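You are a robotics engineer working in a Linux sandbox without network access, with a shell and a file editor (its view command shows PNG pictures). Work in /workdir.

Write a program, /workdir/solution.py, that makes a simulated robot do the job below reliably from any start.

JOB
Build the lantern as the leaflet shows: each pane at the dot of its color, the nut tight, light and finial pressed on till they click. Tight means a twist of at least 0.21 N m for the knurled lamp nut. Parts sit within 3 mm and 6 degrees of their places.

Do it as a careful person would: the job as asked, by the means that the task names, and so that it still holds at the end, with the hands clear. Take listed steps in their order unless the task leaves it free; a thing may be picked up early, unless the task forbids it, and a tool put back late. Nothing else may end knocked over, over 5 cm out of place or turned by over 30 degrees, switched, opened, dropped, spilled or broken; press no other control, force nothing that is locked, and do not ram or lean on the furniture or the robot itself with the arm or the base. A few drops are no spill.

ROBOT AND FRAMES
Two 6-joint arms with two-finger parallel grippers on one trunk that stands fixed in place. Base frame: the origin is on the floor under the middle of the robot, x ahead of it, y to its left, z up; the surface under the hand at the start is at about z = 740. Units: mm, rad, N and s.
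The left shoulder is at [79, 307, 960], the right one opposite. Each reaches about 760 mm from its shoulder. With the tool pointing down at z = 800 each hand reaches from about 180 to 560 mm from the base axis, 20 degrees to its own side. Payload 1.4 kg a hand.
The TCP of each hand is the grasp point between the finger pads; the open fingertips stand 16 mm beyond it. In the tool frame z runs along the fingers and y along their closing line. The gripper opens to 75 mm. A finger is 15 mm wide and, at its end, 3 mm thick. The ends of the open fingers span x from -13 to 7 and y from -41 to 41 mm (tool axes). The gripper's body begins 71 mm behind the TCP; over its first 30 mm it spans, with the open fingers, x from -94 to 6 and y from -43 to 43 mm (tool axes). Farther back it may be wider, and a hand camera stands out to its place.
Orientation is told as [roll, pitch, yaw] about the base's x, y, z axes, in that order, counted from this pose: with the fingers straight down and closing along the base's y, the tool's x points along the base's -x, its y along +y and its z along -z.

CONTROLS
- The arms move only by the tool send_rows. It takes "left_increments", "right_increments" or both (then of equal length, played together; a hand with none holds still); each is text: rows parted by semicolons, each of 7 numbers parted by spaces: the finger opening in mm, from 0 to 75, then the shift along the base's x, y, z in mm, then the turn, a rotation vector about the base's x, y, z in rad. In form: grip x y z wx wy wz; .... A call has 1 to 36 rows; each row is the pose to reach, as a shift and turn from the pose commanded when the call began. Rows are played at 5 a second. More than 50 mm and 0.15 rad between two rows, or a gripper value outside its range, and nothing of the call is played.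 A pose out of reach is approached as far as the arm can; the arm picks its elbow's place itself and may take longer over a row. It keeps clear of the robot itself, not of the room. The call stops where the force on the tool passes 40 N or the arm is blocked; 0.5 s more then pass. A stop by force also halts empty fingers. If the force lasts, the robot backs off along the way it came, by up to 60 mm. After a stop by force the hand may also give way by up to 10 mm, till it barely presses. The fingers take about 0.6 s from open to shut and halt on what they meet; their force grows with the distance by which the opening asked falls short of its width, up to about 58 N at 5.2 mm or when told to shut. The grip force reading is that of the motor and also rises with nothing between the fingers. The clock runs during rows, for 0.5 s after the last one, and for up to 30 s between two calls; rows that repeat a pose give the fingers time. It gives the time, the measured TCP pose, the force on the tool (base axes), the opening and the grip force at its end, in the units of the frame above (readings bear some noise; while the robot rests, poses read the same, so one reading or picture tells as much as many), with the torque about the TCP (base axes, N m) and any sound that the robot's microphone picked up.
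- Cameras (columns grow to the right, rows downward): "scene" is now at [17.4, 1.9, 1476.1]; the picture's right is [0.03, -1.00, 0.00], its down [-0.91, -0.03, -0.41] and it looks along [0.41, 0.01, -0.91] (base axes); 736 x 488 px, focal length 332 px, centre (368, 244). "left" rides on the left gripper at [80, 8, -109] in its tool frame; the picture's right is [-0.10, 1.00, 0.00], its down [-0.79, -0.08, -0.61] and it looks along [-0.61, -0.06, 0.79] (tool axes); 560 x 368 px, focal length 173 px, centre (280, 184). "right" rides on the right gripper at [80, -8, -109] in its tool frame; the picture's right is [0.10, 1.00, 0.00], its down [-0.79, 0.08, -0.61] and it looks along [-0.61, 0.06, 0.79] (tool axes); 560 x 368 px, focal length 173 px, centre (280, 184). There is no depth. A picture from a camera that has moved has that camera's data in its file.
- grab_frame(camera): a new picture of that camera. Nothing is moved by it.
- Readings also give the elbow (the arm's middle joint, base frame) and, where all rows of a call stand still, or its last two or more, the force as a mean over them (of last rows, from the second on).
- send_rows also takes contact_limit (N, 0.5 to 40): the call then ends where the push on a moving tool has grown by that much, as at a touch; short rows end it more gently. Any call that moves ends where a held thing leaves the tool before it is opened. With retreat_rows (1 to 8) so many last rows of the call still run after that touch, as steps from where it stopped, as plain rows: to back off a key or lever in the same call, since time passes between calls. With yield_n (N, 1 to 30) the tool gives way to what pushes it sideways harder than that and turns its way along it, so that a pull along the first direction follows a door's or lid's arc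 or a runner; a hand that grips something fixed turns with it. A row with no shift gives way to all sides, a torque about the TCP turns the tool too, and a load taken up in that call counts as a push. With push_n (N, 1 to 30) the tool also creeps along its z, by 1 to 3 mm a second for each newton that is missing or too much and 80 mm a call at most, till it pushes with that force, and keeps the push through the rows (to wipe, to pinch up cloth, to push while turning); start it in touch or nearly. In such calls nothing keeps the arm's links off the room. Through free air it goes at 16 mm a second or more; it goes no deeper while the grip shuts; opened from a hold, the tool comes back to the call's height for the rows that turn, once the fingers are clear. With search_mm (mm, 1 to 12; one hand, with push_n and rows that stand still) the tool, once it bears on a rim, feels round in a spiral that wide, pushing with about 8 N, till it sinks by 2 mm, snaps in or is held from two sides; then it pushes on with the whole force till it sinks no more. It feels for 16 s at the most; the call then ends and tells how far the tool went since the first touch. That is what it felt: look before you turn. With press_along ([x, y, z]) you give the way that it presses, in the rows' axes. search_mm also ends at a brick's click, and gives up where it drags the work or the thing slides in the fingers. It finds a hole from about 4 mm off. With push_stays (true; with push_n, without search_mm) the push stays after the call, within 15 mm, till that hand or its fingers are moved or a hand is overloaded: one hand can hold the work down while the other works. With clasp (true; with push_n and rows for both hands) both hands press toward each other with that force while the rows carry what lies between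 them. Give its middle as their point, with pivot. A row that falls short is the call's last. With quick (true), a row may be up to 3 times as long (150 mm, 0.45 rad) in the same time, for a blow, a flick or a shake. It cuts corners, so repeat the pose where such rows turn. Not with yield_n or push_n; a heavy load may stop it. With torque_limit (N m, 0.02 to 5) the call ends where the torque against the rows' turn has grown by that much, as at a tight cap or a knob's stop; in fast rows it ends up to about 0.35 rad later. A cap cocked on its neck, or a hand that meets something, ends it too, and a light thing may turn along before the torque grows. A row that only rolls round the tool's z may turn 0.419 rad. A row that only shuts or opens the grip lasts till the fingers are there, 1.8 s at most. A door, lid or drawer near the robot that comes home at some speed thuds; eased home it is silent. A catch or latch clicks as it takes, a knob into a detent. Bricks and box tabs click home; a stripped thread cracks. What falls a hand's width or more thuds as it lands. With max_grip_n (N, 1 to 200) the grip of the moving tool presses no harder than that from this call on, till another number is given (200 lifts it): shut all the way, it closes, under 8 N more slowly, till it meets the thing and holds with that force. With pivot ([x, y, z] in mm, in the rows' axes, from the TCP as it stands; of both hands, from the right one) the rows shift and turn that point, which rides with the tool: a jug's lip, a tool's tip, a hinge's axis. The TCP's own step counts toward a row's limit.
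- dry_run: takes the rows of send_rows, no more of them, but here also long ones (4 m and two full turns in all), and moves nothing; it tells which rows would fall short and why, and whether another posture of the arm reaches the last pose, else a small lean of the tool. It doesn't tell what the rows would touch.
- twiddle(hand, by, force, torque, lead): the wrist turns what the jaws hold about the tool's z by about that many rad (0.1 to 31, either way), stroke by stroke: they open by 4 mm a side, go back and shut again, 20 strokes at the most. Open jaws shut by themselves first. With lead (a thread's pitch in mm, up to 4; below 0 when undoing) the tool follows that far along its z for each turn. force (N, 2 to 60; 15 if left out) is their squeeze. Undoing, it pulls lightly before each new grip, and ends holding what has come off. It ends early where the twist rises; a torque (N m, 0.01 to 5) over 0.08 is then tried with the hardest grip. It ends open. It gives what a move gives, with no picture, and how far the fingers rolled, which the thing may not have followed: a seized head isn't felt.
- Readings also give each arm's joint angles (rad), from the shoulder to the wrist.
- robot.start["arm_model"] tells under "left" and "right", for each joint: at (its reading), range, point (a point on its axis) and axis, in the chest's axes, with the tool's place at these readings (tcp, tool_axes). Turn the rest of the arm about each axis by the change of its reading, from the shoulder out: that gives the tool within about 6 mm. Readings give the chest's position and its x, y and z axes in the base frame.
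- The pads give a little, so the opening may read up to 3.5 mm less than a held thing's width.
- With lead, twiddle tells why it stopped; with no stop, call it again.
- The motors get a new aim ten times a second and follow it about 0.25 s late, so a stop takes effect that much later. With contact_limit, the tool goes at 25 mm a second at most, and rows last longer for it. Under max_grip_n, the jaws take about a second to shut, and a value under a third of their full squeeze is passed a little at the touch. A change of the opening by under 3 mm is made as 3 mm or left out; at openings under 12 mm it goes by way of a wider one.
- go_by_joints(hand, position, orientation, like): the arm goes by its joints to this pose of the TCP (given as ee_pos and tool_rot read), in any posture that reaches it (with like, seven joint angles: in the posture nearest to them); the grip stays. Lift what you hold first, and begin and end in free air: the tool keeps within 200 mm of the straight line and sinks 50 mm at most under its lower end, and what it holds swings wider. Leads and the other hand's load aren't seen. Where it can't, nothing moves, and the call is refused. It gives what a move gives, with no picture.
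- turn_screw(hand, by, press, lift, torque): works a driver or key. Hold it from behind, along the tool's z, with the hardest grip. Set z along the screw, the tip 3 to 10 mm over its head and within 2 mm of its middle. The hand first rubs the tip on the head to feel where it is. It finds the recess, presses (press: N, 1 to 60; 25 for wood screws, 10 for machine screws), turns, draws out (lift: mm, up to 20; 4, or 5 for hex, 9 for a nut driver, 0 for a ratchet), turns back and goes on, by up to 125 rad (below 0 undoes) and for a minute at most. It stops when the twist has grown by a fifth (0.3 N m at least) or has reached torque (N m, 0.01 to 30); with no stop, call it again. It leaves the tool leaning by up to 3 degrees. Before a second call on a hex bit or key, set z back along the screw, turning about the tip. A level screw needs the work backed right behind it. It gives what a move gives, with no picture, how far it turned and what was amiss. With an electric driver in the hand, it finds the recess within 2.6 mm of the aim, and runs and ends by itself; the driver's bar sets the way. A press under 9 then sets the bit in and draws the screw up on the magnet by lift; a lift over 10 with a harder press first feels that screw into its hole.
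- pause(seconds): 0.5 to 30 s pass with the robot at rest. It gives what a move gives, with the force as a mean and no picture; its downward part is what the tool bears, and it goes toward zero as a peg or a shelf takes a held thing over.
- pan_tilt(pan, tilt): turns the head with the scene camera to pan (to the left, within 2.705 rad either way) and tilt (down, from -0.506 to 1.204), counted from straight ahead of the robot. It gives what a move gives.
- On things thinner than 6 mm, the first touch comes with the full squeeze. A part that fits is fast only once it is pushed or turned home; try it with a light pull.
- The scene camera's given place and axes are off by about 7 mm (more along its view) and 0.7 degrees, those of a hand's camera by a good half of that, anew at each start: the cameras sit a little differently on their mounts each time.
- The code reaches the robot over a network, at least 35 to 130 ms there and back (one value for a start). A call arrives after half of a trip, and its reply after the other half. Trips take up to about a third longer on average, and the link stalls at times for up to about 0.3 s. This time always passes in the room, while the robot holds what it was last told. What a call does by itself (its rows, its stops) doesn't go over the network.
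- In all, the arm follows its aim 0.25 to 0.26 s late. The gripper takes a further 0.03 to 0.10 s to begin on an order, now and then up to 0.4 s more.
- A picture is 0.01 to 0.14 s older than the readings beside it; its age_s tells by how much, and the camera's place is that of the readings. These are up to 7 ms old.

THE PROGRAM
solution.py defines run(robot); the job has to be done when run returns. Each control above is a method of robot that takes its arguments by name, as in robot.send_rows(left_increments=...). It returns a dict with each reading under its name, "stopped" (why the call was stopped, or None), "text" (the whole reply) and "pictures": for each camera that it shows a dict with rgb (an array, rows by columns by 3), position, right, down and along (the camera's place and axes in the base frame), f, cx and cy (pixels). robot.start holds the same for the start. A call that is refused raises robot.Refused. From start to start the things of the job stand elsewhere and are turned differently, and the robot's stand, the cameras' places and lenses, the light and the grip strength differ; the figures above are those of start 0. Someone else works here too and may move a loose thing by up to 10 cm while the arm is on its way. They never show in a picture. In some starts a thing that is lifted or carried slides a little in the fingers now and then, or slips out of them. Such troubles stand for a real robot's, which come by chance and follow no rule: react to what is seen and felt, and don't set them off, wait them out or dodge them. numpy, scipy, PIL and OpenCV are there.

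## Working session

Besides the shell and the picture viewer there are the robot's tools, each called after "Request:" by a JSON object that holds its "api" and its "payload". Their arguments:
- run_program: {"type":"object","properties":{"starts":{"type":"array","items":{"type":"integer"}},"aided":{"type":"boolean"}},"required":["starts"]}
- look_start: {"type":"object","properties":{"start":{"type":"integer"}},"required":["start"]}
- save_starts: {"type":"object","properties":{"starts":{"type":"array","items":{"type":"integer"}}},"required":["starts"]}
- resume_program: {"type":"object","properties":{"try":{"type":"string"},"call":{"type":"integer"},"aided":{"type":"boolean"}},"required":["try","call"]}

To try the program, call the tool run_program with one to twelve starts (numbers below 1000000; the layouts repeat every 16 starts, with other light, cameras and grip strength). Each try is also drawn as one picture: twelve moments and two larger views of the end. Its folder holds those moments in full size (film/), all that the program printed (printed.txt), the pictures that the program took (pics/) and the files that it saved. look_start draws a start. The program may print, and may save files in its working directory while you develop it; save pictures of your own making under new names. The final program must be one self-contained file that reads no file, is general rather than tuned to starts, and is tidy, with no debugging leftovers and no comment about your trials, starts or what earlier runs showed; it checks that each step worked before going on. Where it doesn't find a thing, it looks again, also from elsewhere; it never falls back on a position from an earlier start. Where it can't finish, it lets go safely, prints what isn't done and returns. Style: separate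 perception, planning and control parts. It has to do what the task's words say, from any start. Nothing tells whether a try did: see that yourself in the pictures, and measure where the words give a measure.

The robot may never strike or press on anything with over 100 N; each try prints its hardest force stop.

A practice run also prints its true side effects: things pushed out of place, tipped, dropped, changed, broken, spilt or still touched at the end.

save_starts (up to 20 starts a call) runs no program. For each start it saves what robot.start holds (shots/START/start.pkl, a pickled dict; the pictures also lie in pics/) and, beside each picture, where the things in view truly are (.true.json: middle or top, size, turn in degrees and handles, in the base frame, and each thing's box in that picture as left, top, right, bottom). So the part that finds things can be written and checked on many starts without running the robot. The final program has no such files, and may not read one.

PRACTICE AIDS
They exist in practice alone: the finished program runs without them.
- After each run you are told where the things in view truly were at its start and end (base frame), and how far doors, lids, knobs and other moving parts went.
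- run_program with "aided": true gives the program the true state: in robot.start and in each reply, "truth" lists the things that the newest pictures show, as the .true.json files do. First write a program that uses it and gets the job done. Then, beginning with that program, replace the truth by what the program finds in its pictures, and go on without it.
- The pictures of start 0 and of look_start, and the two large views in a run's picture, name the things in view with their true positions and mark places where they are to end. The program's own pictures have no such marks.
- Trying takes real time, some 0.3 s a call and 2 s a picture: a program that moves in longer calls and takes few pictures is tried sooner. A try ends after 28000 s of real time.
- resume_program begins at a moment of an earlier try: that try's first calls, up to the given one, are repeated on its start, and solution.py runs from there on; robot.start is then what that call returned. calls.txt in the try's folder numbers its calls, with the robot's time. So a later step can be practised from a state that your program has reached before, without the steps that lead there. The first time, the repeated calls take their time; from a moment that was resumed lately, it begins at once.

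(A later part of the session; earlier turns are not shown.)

```bash
cd /workdir; wc -l dev/p*.py; cat dev/p1_geom.py dev/p2_arm.py dev/p3_vision.py
```

```text
   244 dev/p1_geom.py
   218 dev/p2_arm.py
   199 dev/p3_vision.py
   195 dev/p4_parts.py
   155 dev/p5_see.py
   187 dev/p5b_find.py
   415 dev/p6_plan.py
   223 dev/p7_control.py
   472 dev/p8_skills.py
   135 dev/p9_job.py
  2443 total
import collections
import functools
import itertools
import math

import cv2
import numpy as np
from scipy.sparse.csgraph import dijkstra
from scipy.spatial import ConvexHull
from scipy.spatial.distance import cdist
from scipy.spatial.transform import Rotation

cv2.setNumThreads(1)


# =============================================================================
# Geometry. Poses are 4x4 matrices; lengths are mm, angles rad.
# =============================================================================

UP = np.array([0.0, 0.0, 1.0])
DEG = math.pi / 180


def rotation(vector):
    return cv2.Rodrigues(np.asarray(vector, float).reshape(3, 1))[0]


def rotation_vector(matrix):
    return Rotation.from_matrix(matrix[:3, :3]).as_rotvec()


def frame(position=(0, 0, 0), turn=(0, 0, 0)):
    """A pose from a position and either a rotation vector or a matrix."""
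    turn = np.asarray(turn, float)
    pose = np.eye(4)
    pose[:3, :3] = turn if turn.ndim == 2 else rotation(turn)
    pose[:3, 3] = position
    return pose


def upright(position, yaw=0.0):
    return frame(position, (0, 0, yaw))


def inverse(pose):
    return frame(-pose[:3, :3].T @ pose[:3, 3], pose[:3, :3].T)


def apply(pose, points):
    return np.asarray(points, float) @ pose[:3, :3].T + pose[:3, 3]


def shifted(pose, shift):
    return frame(pose[:3, 3] + shift, pose[:3, :3])


def nudged(pose, step):
    """The pose shifted and turned about its origin, both in the outer axes."""
    return frame(pose[:3, 3] + step[:3], rotation(step[3:6]) @ pose[:3, :3])


def turned_about(pose, point, turn):
    spin = rotation(turn)
    return frame(point - spin @ point, spin) @ pose


def difference(target, pose):
    """The step that nudges pose onto target."""
    return np.r_[target[:3, 3] - pose[:3, 3], rotation_vector(target[:3, :3] @ pose[:3, :3].T)]


def straight_line(start, end, spacing=5.0):
    """Poses from start to end, both included."""
    step = difference(end, start)
    count = math.ceil(max(length(step[:3]), 150 * length(step[3:]), 1e-6) / spacing)
    return np.array([nudged(start, step * k / count) for k in range(count + 1)])


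def unit(vector):
    vector = np.asarray(vector, float)
    return vector / np.maximum(np.linalg.norm(vector, axis=-1, keepdims=True), 1e-9)


def length(vector):
    return float(np.linalg.norm(vector))


def heading(angle):
    return np.array([math.cos(angle), math.sin(angle), 0.0])


def azimuth(vector):
    return math.atan2(vector[1], vector[0])


def wrap(angle, period=2 * math.pi):
    return (angle + period / 2) % period - period / 2


def yaw_of(pose):
    return azimuth(pose[:3, 0])


def lean_of(pose):
    return math.acos(np.clip(pose[2, 2], -1, 1))


def regular_polygon(radius, sides, phase=0.0, centre=(0, 0)):
    angles = phase + np.arange(sides) * 2 * math.pi / sides
    return np.c_[np.cos(angles), np.sin(angles)] * radius + centre[:2]


def at_height(outline, z):
    return np.c_[outline, np.full(len(outline), float(z))]


def nearest_rotation(matrix):
    u, _, vt = np.linalg.svd(matrix)
    return u @ vt


class Shape:
    """A rigid thing: convex solids that hide and collide, and edges that show in pictures."""

    def __init__(self):
        self.points = np.zeros((0, 3))
        self.tangents = np.zeros((0, 3))
        self.planes = np.zeros((0, 4))
        self.solids = []
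        self.hulls = []
        self.cones = []

    def line(self, a, b, spacing=3.0):
        a, b = np.asarray(a, float), np.asarray(b, float)
        count = max(1, round(length(b - a) / spacing) - 1)
        along = np.arange(1, count + 1)[:, None] / (count + 1)
        return self._edge(a + along * (b - a), np.tile(unit(b - a), (count, 1)))

    def loop(self, corners, spacing=3.0):
        for a, b in zip(corners, np.roll(corners, -1, axis=0)):
            self.line(a, b, spacing)
        return self

    def circle(self, centre, radius, spacing=3.0):
        ring = at_height(regular_polygon(1.0, max(12, round(2 * math.pi * radius / spacing))), 0)
        return self._edge(ring * radius + centre, np.cross(UP, ring))

    def solid(self, corners):
        self.solids.append(len(self.planes))
        self.planes = np.vstack([self.planes, np.unique(ConvexHull(corners).equations.round(5), axis=0)])
        self.hulls.append(corners)
        return self

    def box(self, low, high):
        return self.solid(np.array(list(itertools.product(*zip(low, high))), float))

    def prism(self, outline, low, high, spacing=None):
        """An upright convex prism; its edges are used only if they are given a spacing."""
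        bottom, top = at_height(outline, low), at_height(outline, high)
        if spacing:
            self.loop(bottom, spacing).loop(top, spacing)
            for a, b in zip(bottom, top):
                self.line(a, b, spacing)
        return self.solid(np.vstack([bottom, top]))

    def lathe(self, profile, spacing=3.0, centre=(0, 0), rims=True):
        """A body of revolution about z, from (radius, height) pairs going upward."""
        for (r0, z0), (r1, z1) in zip(profile, profile[1:]):
            if z1 > z0:
                self.cones.append((np.array([*centre, 0.0]), r0, z0, r1, z1, spacing))
                self.solid(np.vstack([at_height(regular_polygon(r, 16, centre=centre), z)
                                      for r, z in ((r0, z0), (r1, z1))]))
        for radius, z in profile if rims else ():
            if radius > 2:
                self.circle((*centre, z), radius, spacing)
        return self

    def _edge(self, points, tangents):
        self.points = np.vstack([self.points, points])
        self.tangents = np.vstack([self.tangents, tangents])
        return self

    def edges_from(self, eye):
        """Points and tangents of the edges and contours seen from eye (own axes)."""
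        points, tangents = [self.points], [self.tangents]
        for centre, r0, z0, r1, z1, spacing in self.cones:
            x, y, z = eye - centre
            cosine = (r0 + (r1 - r0) * (z - z0) / (z1 - z0)) / max(math.hypot(x, y), 1e-6)
            if abs(cosine) < 0.98:
                count = max(1, round(math.hypot(r1 - r0, z1 - z0) / spacing))
                along = (np.arange(count)[:, None] + 0.5) / count
                for side in (-1, 1):
                    out = heading(math.atan2(y, x) + side * math.acos(cosine))
                    a, b = centre + out * r0 + UP * z0, centre + out * r1 + UP * z1
                    points.append(a + along * (b - a))
                    tangents.append(np.tile(unit(b - a), (count, 1)))
        points, tangents = np.vstack(points), np.vstack(tangents)
        seen = ~self.hides(points, eye, -0.1)
        return points[seen], tangents[seen]

    def hides(self, points, eye, margin):
        """Which points lie behind or inside the solids, grown by margin, as seen from eye."""
        if not self.solids or not len(points):
            return np.zeros(len(points), bool)
        start = (self.planes[:, :3] @ points.T + self.planes[:, 3:] - margin).astype(np.float32)
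        change = (self.planes @ np.r_[eye, 1.0] - margin).astype(np.float32)[:, None] - start
        crossing = -start / np.where(change == 0, np.float32(1e-9), change)
        enter = np.maximum.reduceat(np.where(change < 0, crossing, 0), self.solids)
        leave = np.minimum.reduceat(np.where(change >= 0, crossing, 1), self.solids)
        return (np.maximum(enter, 0) < np.minimum(leave, 1)).any(axis=0)

    def clearance(self, points):
        """A lower bound of each point's distance from the solids."""
        return np.maximum.reduceat(self.planes[:, :3] @ points.T + self.planes[:, 3:], self.solids).min(axis=0)

    def corners(self):
        return np.vstack(self.hulls)

    def bounds(self):
        return self.corners.min(axis=0), self.corners.max(axis=0)

    def middle(self):
        return np.mean(self.bounds, axis=0)

    def radius(self):
        return float(np.linalg.norm(self.corners - self.middle, axis=1).max())

    def inner(self):
        """Some points well inside the shape."""
        points = np.random.default_rng(0).uniform(*self.bounds, (1500, 3))
        return points[self.clearance(points) < -1][:36]

    def balls(self):
        """Balls (x, y, z, radius) that roughly fill the shape."""
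        axes = [np.linspace(low + 2, high - 2, math.ceil((high - low) / 14) + 1) for low, high in zip(*self.bounds)]
        grid = np.unique(np.array(list(itertools.product(*axes))), axis=0)
        grid = grid[self.clearance(grid) < 3]
        return np.c_[grid, np.full(len(grid), 3.0)]


# =============================================================================
# Model of the robot. Its joints are turn, shoulder, elbow, wrist pitch, wrist yaw and roll.
# =============================================================================

SIDES = {"left": 1, "right": -1}
TOOL_DOWN = np.diag([-1.0, 1.0, -1.0])


def tool_pose(position, yaw=0.0, tilt=0.0):
    """The tool with its closing line level, pointing down and tilted toward the heading yaw."""
    return frame(position, rotation(UP * yaw) @ rotation((0, -tilt, 0)) @ TOOL_DOWN)


class Linkage:
    """Closed-form kinematics of one arm; every method takes stacks of poses or joints."""

    SHOULDER_OUT, UPPER, FORE, WRIST = 20.0, 264.0, (-60.0, 245.0), 74.0
    WRIST_TO_TCP = np.array([44.0, 0.0, 166.4])
    LOW = np.array([-2.55, -1.536, 0.035, -1.536, -1.536, -2.059])
    HIGH = np.array([2.55, 2.059, 3.054, 1.536, 1.536, 2.059])
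    GUARD = np.array([(x, side * y, z, radius) for side in (-1, 1) for x, y, z, radius in (
        (0, 40, 14, 20), (-74, 46, -58, 27), (-8, 46, -58, 27), (-90, 40, -86, 12), (92, 0, -122, 20), (-44, 0, -166, 40))])

    def __init__(self, side, chest):
        self.root = np.asarray(chest, float) + (60.0, 300.0 * side, 0.0)

    def joints(self, poses, offsets=0.0):
        """Joint angles, and how far (rad) they are from the nearest limit; below 0 out of reach."""
        axes = poses[..., :3, :3]
        wrist = poses[..., :3, 3] - axes @ self.WRIST_TO_TCP - self.root
        turn = np.arctan2(wrist[..., 1], wrist[..., 0])
        out = np.stack([np.cos(turn), np.sin(turn), np.zeros_like(turn)], axis=-1)
        along = axes[..., 2]
        pitch = np.arctan2((along * out).sum(axis=-1), along[..., 2])
        pitch = np.where(pitch < -0.5, pitch + 2 * math.pi, pitch)
        yaw = np.arcsin(np.clip(np.cross(out, along)[..., 2], -1, 1))
        across = out * np.cos(pitch)[..., None] - UP * np.sin(pitch)[..., None]
        roll = np.arctan2(-(across * axes[..., 1]).sum(axis=-1), (across * axes[..., 0]).sum(axis=-1))
        u = np.hypot(wrist[..., 0], wrist[..., 1]) - self.SHOULDER_OUT - self.WRIST * np.sin(pitch)
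        z = wrist[..., 2] - self.WRIST * np.cos(pitch)
        fore = math.hypot(*self.FORE)
        cosine = (u * u + z * z - self.UPPER ** 2 - fore ** 2) / (2 * self.UPPER * fore)
        bend = np.arccos(np.clip(cosine, -1, 1))
        shoulder = np.arctan2(u, z) - np.arctan2(fore * np.sin(bend), self.UPPER + fore * np.cos(bend))
        elbow = bend - math.atan2(*self.FORE)
        angles = np.stack([turn, shoulder, elbow, pitch - shoulder - elbow, yaw, roll], axis=-1) - offsets
        margin = np.minimum(angles - self.LOW, self.HIGH - angles).min(axis=-1)
        return angles, np.minimum(margin, np.minimum(bend - 0.3, (1 - cosine) * 4))

    def chain(self, angles):
        """The tool's pose, and each joint's axis and a point on it."""
        turn, shoulder, elbow, wrist, yaw, roll = np.moveaxis(np.asarray(angles, float), -1, 0)[..., None]
        out = np.concatenate([np.cos(turn), np.sin(turn), np.zeros_like(turn)], axis=-1)
        side = np.cross(UP, out)

        def pitched(angle):
            return out * np.cos(angle) - UP * np.sin(angle), out * np.sin(angle) + UP * np.cos(angle)

        points = [self.root + 0 * out, self.root + self.SHOULDER_OUT * out]
        points.append(points[-1] + self.UPPER * pitched(shoulder)[1])
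        across, along = pitched(shoulder + elbow)
        points.append(points[-1] + self.FORE[0] * across + self.FORE[1] * along)
        across, along = pitched(shoulder + elbow + wrist)
        points += [points[-1] + self.WRIST * along] * 2
        z = along * np.cos(yaw) + side * np.sin(yaw)
        x = across * np.cos(roll) + np.cross(z, across) * np.sin(roll)
        poses = np.zeros(x.shape[:-1] + (4, 4))
        poses[..., :3, :3] = np.stack([x, np.cross(z, x), z], axis=-1)
        poses[..., :3, 3] = points[-1] + poses[..., :3, :3] @ self.WRIST_TO_TCP
        poses[..., 3, 3] = 1
        return poses, np.stack([UP + 0 * out, side, side, side, -across, z], axis=-2), np.stack(points, axis=-2)

    def body_clearance(self, angles):
        """How far the hand is from where the robot stops it for the sake of its own stand and shoulders."""
        tools = self.chain(np.atleast_2d(angles))[0]
        x, y, z = np.moveaxis(self.GUARD[:, :3] @ tools[:, :3, :3].transpose(0, 2, 1) + tools[:, None, :3, 3], -1, 0)
        stand = np.stack([x - 153, np.abs(y) - 430, z - 860])
        shoulder = np.stack([np.hypot(x - 60, np.abs(y) - 300) - 55, z - 1010])
        return (np.minimum(*(np.linalg.norm(np.maximum(beyond, 0), axis=0) for beyond in (stand, shoulder)))
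                - self.GUARD[:, 3]).min(axis=1)


class Calibration:
    """Where hand and camera truly are, given the readings; learnt from sightings of the base.

    Its values are six joint offsets, six joints' give under the arm's weight (rad per N m),
    the error of the camera's mount and the error of the arm's root.
    """

    MOUNTS = {1: frame((80, 7.7, -108.6), (-0.49664, -0.54734, 1.6017)),
              -1: frame((80, -7.7, -108.6), (-0.53356, -0.48354, 1.41522))}
    GIVE = np.array([0.0, 0.03, 0.06, 0.35, 0.7, 0.3]) * DEG
    SPREAD = np.r_[np.array([0.6, 0.6, 0.6, 2.5, 2.5, 2.5, 0.01, 0.03, 0.04, 0.15, 0.2, 0.2]) * DEG,
                   2.2, 2.2, 4.0, 0.004, 0.004, 0.004, 15, 15, 10, 0.01, 0.012, 0.015]
    NOISE = np.array([0.5, 0.5, 0.5, 0.002, 0.002, 0.002])

    def __init__(self, side, chest):
        self.side, self.linkage = side, Linkage(side, chest)
        self.values = np.zeros(len(self.SPREAD))
        self.whitening = np.diag(1 / self.SPREAD)
        self.expected = self.values.copy()
        self.sightings = []

    def mount(self, values=None):
        values = self.values if values is None else values
        return self.MOUNTS[self.side] @ frame(values[12:15], values[15:18])

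    def _root(self, values):
        return shifted(turned_about(np.eye(4), self.linkage.root, values[21:24]), values[18:21])
< truncated lines 368-390 >
...margin = self.linkage.joints(inverse(self._root(self.values)) @ poses, self.values[:6])
        return angles - (self.GIVE + self.values[6:12]) * self._weight_torques(angles), margin

    def set_mount(self, values, covariance):
        floor = np.diag([0.3, 0.3, 0.5, 0.002, 0.002, 0.002]) ** 2
        self.values[12:18] = self.expected[12:18] = values
        self.whitening[12:18, 12:18] = np.linalg.cholesky(np.linalg.inv(covariance + floor)).T

    def learn(self, angles, seen, true):
        """Take in that a thing at the pose true was seen at the pose seen in the camera."""
        self.sightings.append((angles, inverse(seen), true))
        angles, back, true = (np.array(column) for column in zip(*self.sightings))

        def misses(values):
            error = np.linalg.inv(true) @ self.chain(angles, values)[0] @ self.mount(values) @ np.linalg.inv(back)
            return np.c_[error[:, :3, 3], Rotation.from_matrix(error[:, :3, :3]).as_rotvec()] / self.NOISE

        for _ in range(2):
            miss = misses(self.values)
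            weights = 1 / np.sqrt(1 + (miss ** 2).sum(axis=1, keepdims=True) / 30)
            slopes = np.column_stack([((misses(self.values + step) - miss) * weights).ravel() / step.max()
                                      for step in np.diag(self.SPREAD * 1e-3)])
            wanted = np.r_[-(miss * weights).ravel(), self.whitening @ (self.expected - self.values)]
            self.values += np.linalg.lstsq(np.vstack([slopes, self.whitening]) * self.SPREAD, wanted,
                                           rcond=None)[0] * self.SPREAD


class Hand:
    """The gripper's form in the tool's axes."""

    OPEN = 75.0
    PINCH = np.array([0.0, 0.0, 10.0])
    LEVELS = np.array([16, 8, 0, -10, -25, -40, -53])
    THICKNESS = {-1: np.array([2.4, 3.9, 5.3, 7.0, 13.1, 19.4, 24.8]),
                 1: np.array([2.2, 3.9, 5.5, 7.6, 14.4, 21.4, 25.6])}
    NEAR_EDGE = {-1: 6.0 + (16 - LEVELS) * 0.0014, 1: 6.0 - (16 - LEVELS) * 0.027}
    FAR_EDGE = np.array([-6.6, -13.0, -19.8, -27.7, -39.9, -52.0, -63.0])

    @classmethod
    def _fingers(cls, side, gap):
        """For each finger, three of its edges from the tip upward."""
        for finger in (-1, 1):
            way = finger * side
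            back = np.c_[cls.NEAR_EDGE[finger], way * (gap / 2 + cls.THICKNESS[finger]), cls.LEVELS]
            face = np.c_[cls.NEAR_EDGE[finger], np.full(7, way * gap / 2), cls.LEVELS]
            far = np.c_[cls.FAR_EDGE, way * (gap / 2 + np.maximum(0, -cls.LEVELS) * 0.04), cls.LEVELS]
            yield back, face, far

    @classmethod
    def outline(cls, side, gap):
        """The fingers' edges as the hand's own camera sees them."""
        shape = Shape()
        for back, face, far in cls._fingers(side, gap):
            for edge in (back, far[:5]):
                for a, b in zip(edge, edge[1:]):
                    shape.line(a, b, 2.0)
            shape.line(face[0], back[0], 0.6)
        return shape

    @classmethod
    @functools.lru_cache(maxsize=64)
    def shape(cls, side, gap):
        """Solids that hide things."""
        shape = Shape()
        for edges, levels in itertools.product(cls._fingers(side, gap), ([0, 3], [3, 6])):
            shape.solid(np.vstack([edge[levels] for edge in edges]))
        reach = max(43.0, gap / 2 + 27)
        shape.box((-76, -reach, -72), (9, reach, -53)).box((-94, -45, -101), (7, 45, -71))
        return shape.prism(regular_polygon(33, 12, centre=(-44, 0)), -200, -101)

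    @classmethod
    @functools.lru_cache(maxsize=64)
    def balls(cls, gap):
        """Balls (x, y, z, radius) that fill the hand."""
        balls = []
        for z, count in ((14.5, 3), (8, 3), (0, 4), (-9, 4), (-19, 4), (-31, 4), (-45, 3), (-60, 3)):
            radius = np.interp(-z, -cls.LEVELS, cls.THICKNESS[1]) / 2 + 0.5
            for x in np.linspace(7 - radius, np.interp(-z, -cls.LEVELS, cls.FAR_EDGE) + radius, count):
                balls += [(x, way * (gap / 2 + radius - 0.5), z, radius) for way in (-1, 1)]
        balls += [(x, y, -64, 12) for x in (-62, -34, -5) for y in (-32, -11, 11, 32)]
        balls += [(x, y, -85, 17) for x in (-80, -56, -32, -8) for y in (-30, -10, 10, 30)]
        balls += [(-44, 0, z, 35) for z in (-115, -140)]
        balls += [(x, y, z, 6) for x, z in ((-70, -59), (-88, -77)) for y in (-36, -20, -7, 0, 7, 20, 36)]
        balls += [(x, 0, -122, 12) for x in (5, 25, 45, 65)] + [(84, y, -116, 14) for y in (-9, 9)]
        return np.array(balls, float)


# =============================================================================
# Perception, part 1: pictures, and fitting shapes to their edges.
# =============================================================================

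def recent(method):
    """A property that is kept for the last few objects asked."""
    return property(functools.lru_cache(maxsize=3)(method))


class View:
    """A picture, with its lens and the best known pose of its camera (right, down, along)."""

    OPPONENT = np.array([[0.3, 0.55, 0.15], [0.75, -0.75, 0.0], [0.3, 0.3, -0.6]], np.float32)

    def __init__(self, picture):
        self.rgb = np.asarray(picture["rgb"])
        self.focal = float(picture["f"])
        self.centre = np.array([picture["cx"], picture["cy"]]) - 0.5
        axes = np.column_stack([picture["right"], picture["down"], picture["along"]])
        self.told = frame(picture["position"], nearest_rotation(axes))
        self.pose = self.told
        self.size = np.array(self.rgb.shape[1::-1])
        self.blockers = []

    @recent
    def image(self):
        """Brightness and two opponent colours, scaled so that edges are as steep in dim or soft pictures as in others."""
        image = cv2.GaussianBlur(self.rgb.astype(np.float32) @ self.OPPONENT.T, (0, 0), 0.5)
        fine, coarse = (np.hypot(*np.gradient(layer)) for layer in (image[..., 0], cv2.GaussianBlur(image[..., 0], (0, 0), 1.5)))
        steep = coarse >= np.percentile(coarse, 98)
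        softness = 1.5 / math.sqrt(np.clip((fine[steep].sum() / (coarse[steep].sum() + 1)) ** 2 - 1, 0.6, 2.25))
        return image * np.float32(120.0 * softness / max(np.percentile(self.rgb[::4, ::4, 1], 70), 20.0))

    def pixels(self, local):
        return local[..., :2] / np.maximum(local[..., 2:], 1.0) * self.focal + self.centre

    def project(self, points):
        return self.pixels(apply(inverse(self.pose), points))

    def rays(self, pixels):
        slope = (np.asarray(pixels, float) - self.centre) / self.focal
        return np.concatenate([slope, np.ones_like(slope[..., :1])], axis=-1) @ self.pose[:3, :3].T

    def on_plane(self, pixels, z):
        rays = self.rays(pixels)
        return self.pose[:3, 3] + rays * (z - self.pose[2, 3]) / np.minimum(rays[..., 2:], -1e-3)

    def inside(self, pixels, border=3):
        return np.all((pixels > border) & (pixels < self.size - 1 - border), axis=-1)

    @staticmethod
    def sample(image, pixels):
        count = pixels.size // 2
        grid = np.resize(pixels.astype(np.float32), (count // 256 + 1, 256, 2))
        values = cv2.remap(image, grid, None, cv2.INTER_LINEAR, borderMode=cv2.BORDER_REPLICATE)
        return values.reshape((-1,) + image.shape[2:])[:count].reshape(pixels.shape[:-1] + image.shape[2:])

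    def blocked(self, local):
        """Which points (camera axes) are out of the picture or behind the robot's own hands."""
        hidden = ~self.inside(self.pixels(local)) | (local[:, 2] < 15)
        for shape, in_camera, margin in self.blockers:
            back = inverse(in_camera)
            hidden |= shape.hides(apply(back, local), back[:3, 3], margin)
        return hidden

    def normals(self, local, tangents):
        along = tangents[..., :2] * local[..., 2:] - local[..., :2] * tangents[..., 2:]
        return unit(along[..., ::-1] * [-1, 1])

    def find_edges(self, pixels, normals, reach):
        """Offsets along the normals to the likeliest edges, and how clear each is (0 to 1)."""
        steps = np.arange(-math.ceil(reach * 2) - 2, math.ceil(reach * 2) + 3) * 0.5
        across = pixels[:, None] + normals[:, None] * steps[:, None]
        side = (normals[:, ::-1] * [0.7, -0.7])[:, None]
        profile = sum(self.sample(self.image, across + side * k) for k in (-1, 0, 1)) / 3
        slope = np.linalg.norm(profile[:, 2:] - profile[:, :-2], axis=2)
        before, here, after = slope[:, :-2], slope[:, 1:-1], slope[:, 2:]
        offsets = steps[2:-2] + 0.25 * (before - after) / np.minimum(before + after - 2 * here, -1e-3)
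        clarity = np.where((here >= before) & (here > after), here ** 2 / (here ** 2 + 10.0 ** 2), 0)
        best = np.argmax(clarity * here ** 0.25 * np.exp(-(steps[2:-2] / reach) ** 2), axis=1)
        rows = np.arange(len(pixels))
        return np.clip(offsets[rows, best], -reach - 1, reach + 1), clarity[rows, best]

    @recent
    def colours(self):
        return Colours(self)

    @recent
    def strength(self):
        """How clear an edge is at each pixel, times the cosine and the sine of twice its direction."""
        gx = cv2.Sobel(self.image, cv2.CV_32F, 1, 0, scale=1 / 8)
        gy = cv2.Sobel(self.image, cv2.CV_32F, 0, 1, scale=1 / 8)
        ones = np.ones(3, np.float32)
        xx, yy, xy = (gx * gx) @ ones, (gy * gy) @ ones, (gx * gy) @ ones
        scale = 1 / (xx + yy + 7.0 ** 2)
        cosine, sine = (cv2.GaussianBlur(part * scale, (0, 0), 0.8) for part in (xx - yy, 2 * xy))
        return np.dstack([cosine, sine])

    def match(self, points, tangents, in_camera):
        """Mean edge strength under the given edge points, for each of many poses (n x 4 x 4)."""
        axes = in_camera[:, :3, :3].transpose(0, 2, 1)
        local = points @ axes + in_camera[:, None, :3, 3]
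        normals = self.normals(local, tangents @ axes)
        pixels = np.clip(np.rint(self.pixels(local)).astype(int), 0, self.size - 1)
        (cosine, sine), (x, y) = np.moveaxis(self.strength[pixels[..., 1], pixels[..., 0]], -1, 0), np.moveaxis(normals, -1, 0)
        return (cosine * (x * x - y * y) + sine * 2 * x * y).mean(axis=1)


def hidden_by(things, points, eye, margin=0.8):
    """Which points lie behind these things, as seen from eye."""
    hidden = np.zeros(len(points), bool)
    rays, distances = unit(points - eye), np.linalg.norm(points - eye, axis=1)
    for thing in things:
        line, radius = thing.middle - eye, thing.shape.radius + margin
        along = rays @ line
        near = ~hidden & (line @ line - along ** 2 < radius ** 2) & (along - radius < distances) & (along > -radius)
        if near.any():
            back = inverse(thing.pose)
            hidden[near] = thing.shape.hides(apply(back, points[near]), apply(back, eye), margin)
    return hidden


def visible_edges(group, things, eye, hidden=lambda points: np.zeros(len(points), bool)):
    """Points and tangents (base frame) along those edges of the group that show from eye."""
    found = []
    for thing in group:
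        points, tangents = thing.shape.edges_from(apply(inverse(thing.pose), eye))
        edges = np.c_[apply(thing.pose, points), tangents @ thing.pose[:3, :3].T]
        edges = edges[~hidden(edges[:, :3])]
        found.append(edges[~hidden_by([other for other in things if other is not thing], edges[:, :3], eye)])
    return np.hsplit(np.vstack(found), 2)


class Outline:
    """The edges of a group of things that a view should show."""

    def __init__(self, view, group, things=()):
        self.view, back = view, inverse(view.pose)
        self.points, self.tangents = visible_edges(group, things, view.pose[:3, 3],
                                                   lambda points: view.blocked(apply(back, points)))

    def scores(self, to_camera, most=140):
        """How well the edges show, summed, for each of many maps from the base frame to the camera's."""
        if not len(self.points):
            return np.zeros(len(to_camera))
        chosen = np.linspace(0, len(self.points) - 1, min(most, len(self.points))).astype(int)
        return len(self.points) * np.concatenate([self.view.match(self.points[chosen], self.tangents[chosen], part)
                                                  for part in np.array_split(to_camera, len(to_camera) // 500 + 1)])


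class Fit:
    """The outcome of fit_edges: parameters, their covariance, and per outline its points and hits."""

    def __init__(self, values, covariance, hits, counts):
        self.values, self.covariance = values, covariance
        self.hits, self.counts = np.array(hits), np.array(counts)

    def quality(self, which=slice(None), prior=3):
        """The share of the expected edges that show, over the chosen outlines."""
        return float(np.sum(self.hits[which]) / (np.sum(self.counts[which]) + prior))


def fit_edges(outlines, to_cameras, spread, start=None, reaches=(2.5, 1.8, 1.3, 1.2)):
    """Adjust parameters till the outlines lie on edges in the pictures.

    to_cameras(values) gives for each outline the map from its points to its camera's axes;
    spread is the prior standard deviation of each parameter about zero.
    """
    spread = np.asarray(spread, float)
    values = np.zeros(len(spread)) if start is None else np.array(start, float)
    pixel_noise = 0.6
    for reach in reaches:
        found = []
        for outline, to_camera in zip(outlines, to_cameras(values)):
            view, local = outline.view, apply(to_camera, outline.points)
            pixels, normals = view.pixels(local), view.normals(local, outline.tangents @ to_camera[:3, :3].T)
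            offsets, clarity = view.find_edges(pixels, normals, reach) if len(local) else ([], [])
            found.append((normals, (pixels * normals).sum(axis=1) + offsets, clarity))

        def misses(trial):
            return np.concatenate([
                (outline.view.pixels(apply(to_camera, outline.points)) * normals).sum(axis=1) - lines
                for outline, (normals, lines, _), to_camera in zip(outlines, found, to_cameras(trial))])

        clarity = np.concatenate([entry[2] for entry in found])
        miss = misses(values)
        slopes = np.column_stack([(misses(values + step) - miss) / 1e-3 for step in np.diag(spread * 1e-3)])
        scaled = values / spread
        for width in (0.5 * reach, 0.35 * reach, 0.3 * reach):
            weights = clarity / (1 + (miss / width) ** 2) ** 2 / pixel_noise ** 2
            information = slopes.T @ (slopes * weights[:, None]) + np.eye(len(spread))
            step = -np.linalg.solve(information, slopes.T @ (weights * miss) + scaled)
            scaled, miss = scaled + step, miss + slopes @ step
        values = scaled * spread
    counts = [len(outline.points) for outline in outlines]
    hits = [part.sum() for part in np.split(clarity * (np.abs(miss) < 0.7), np.cumsum(counts)[:-1])]
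    return Fit(values, np.linalg.inv(information) * np.outer(spread, spread), hits, counts)
```

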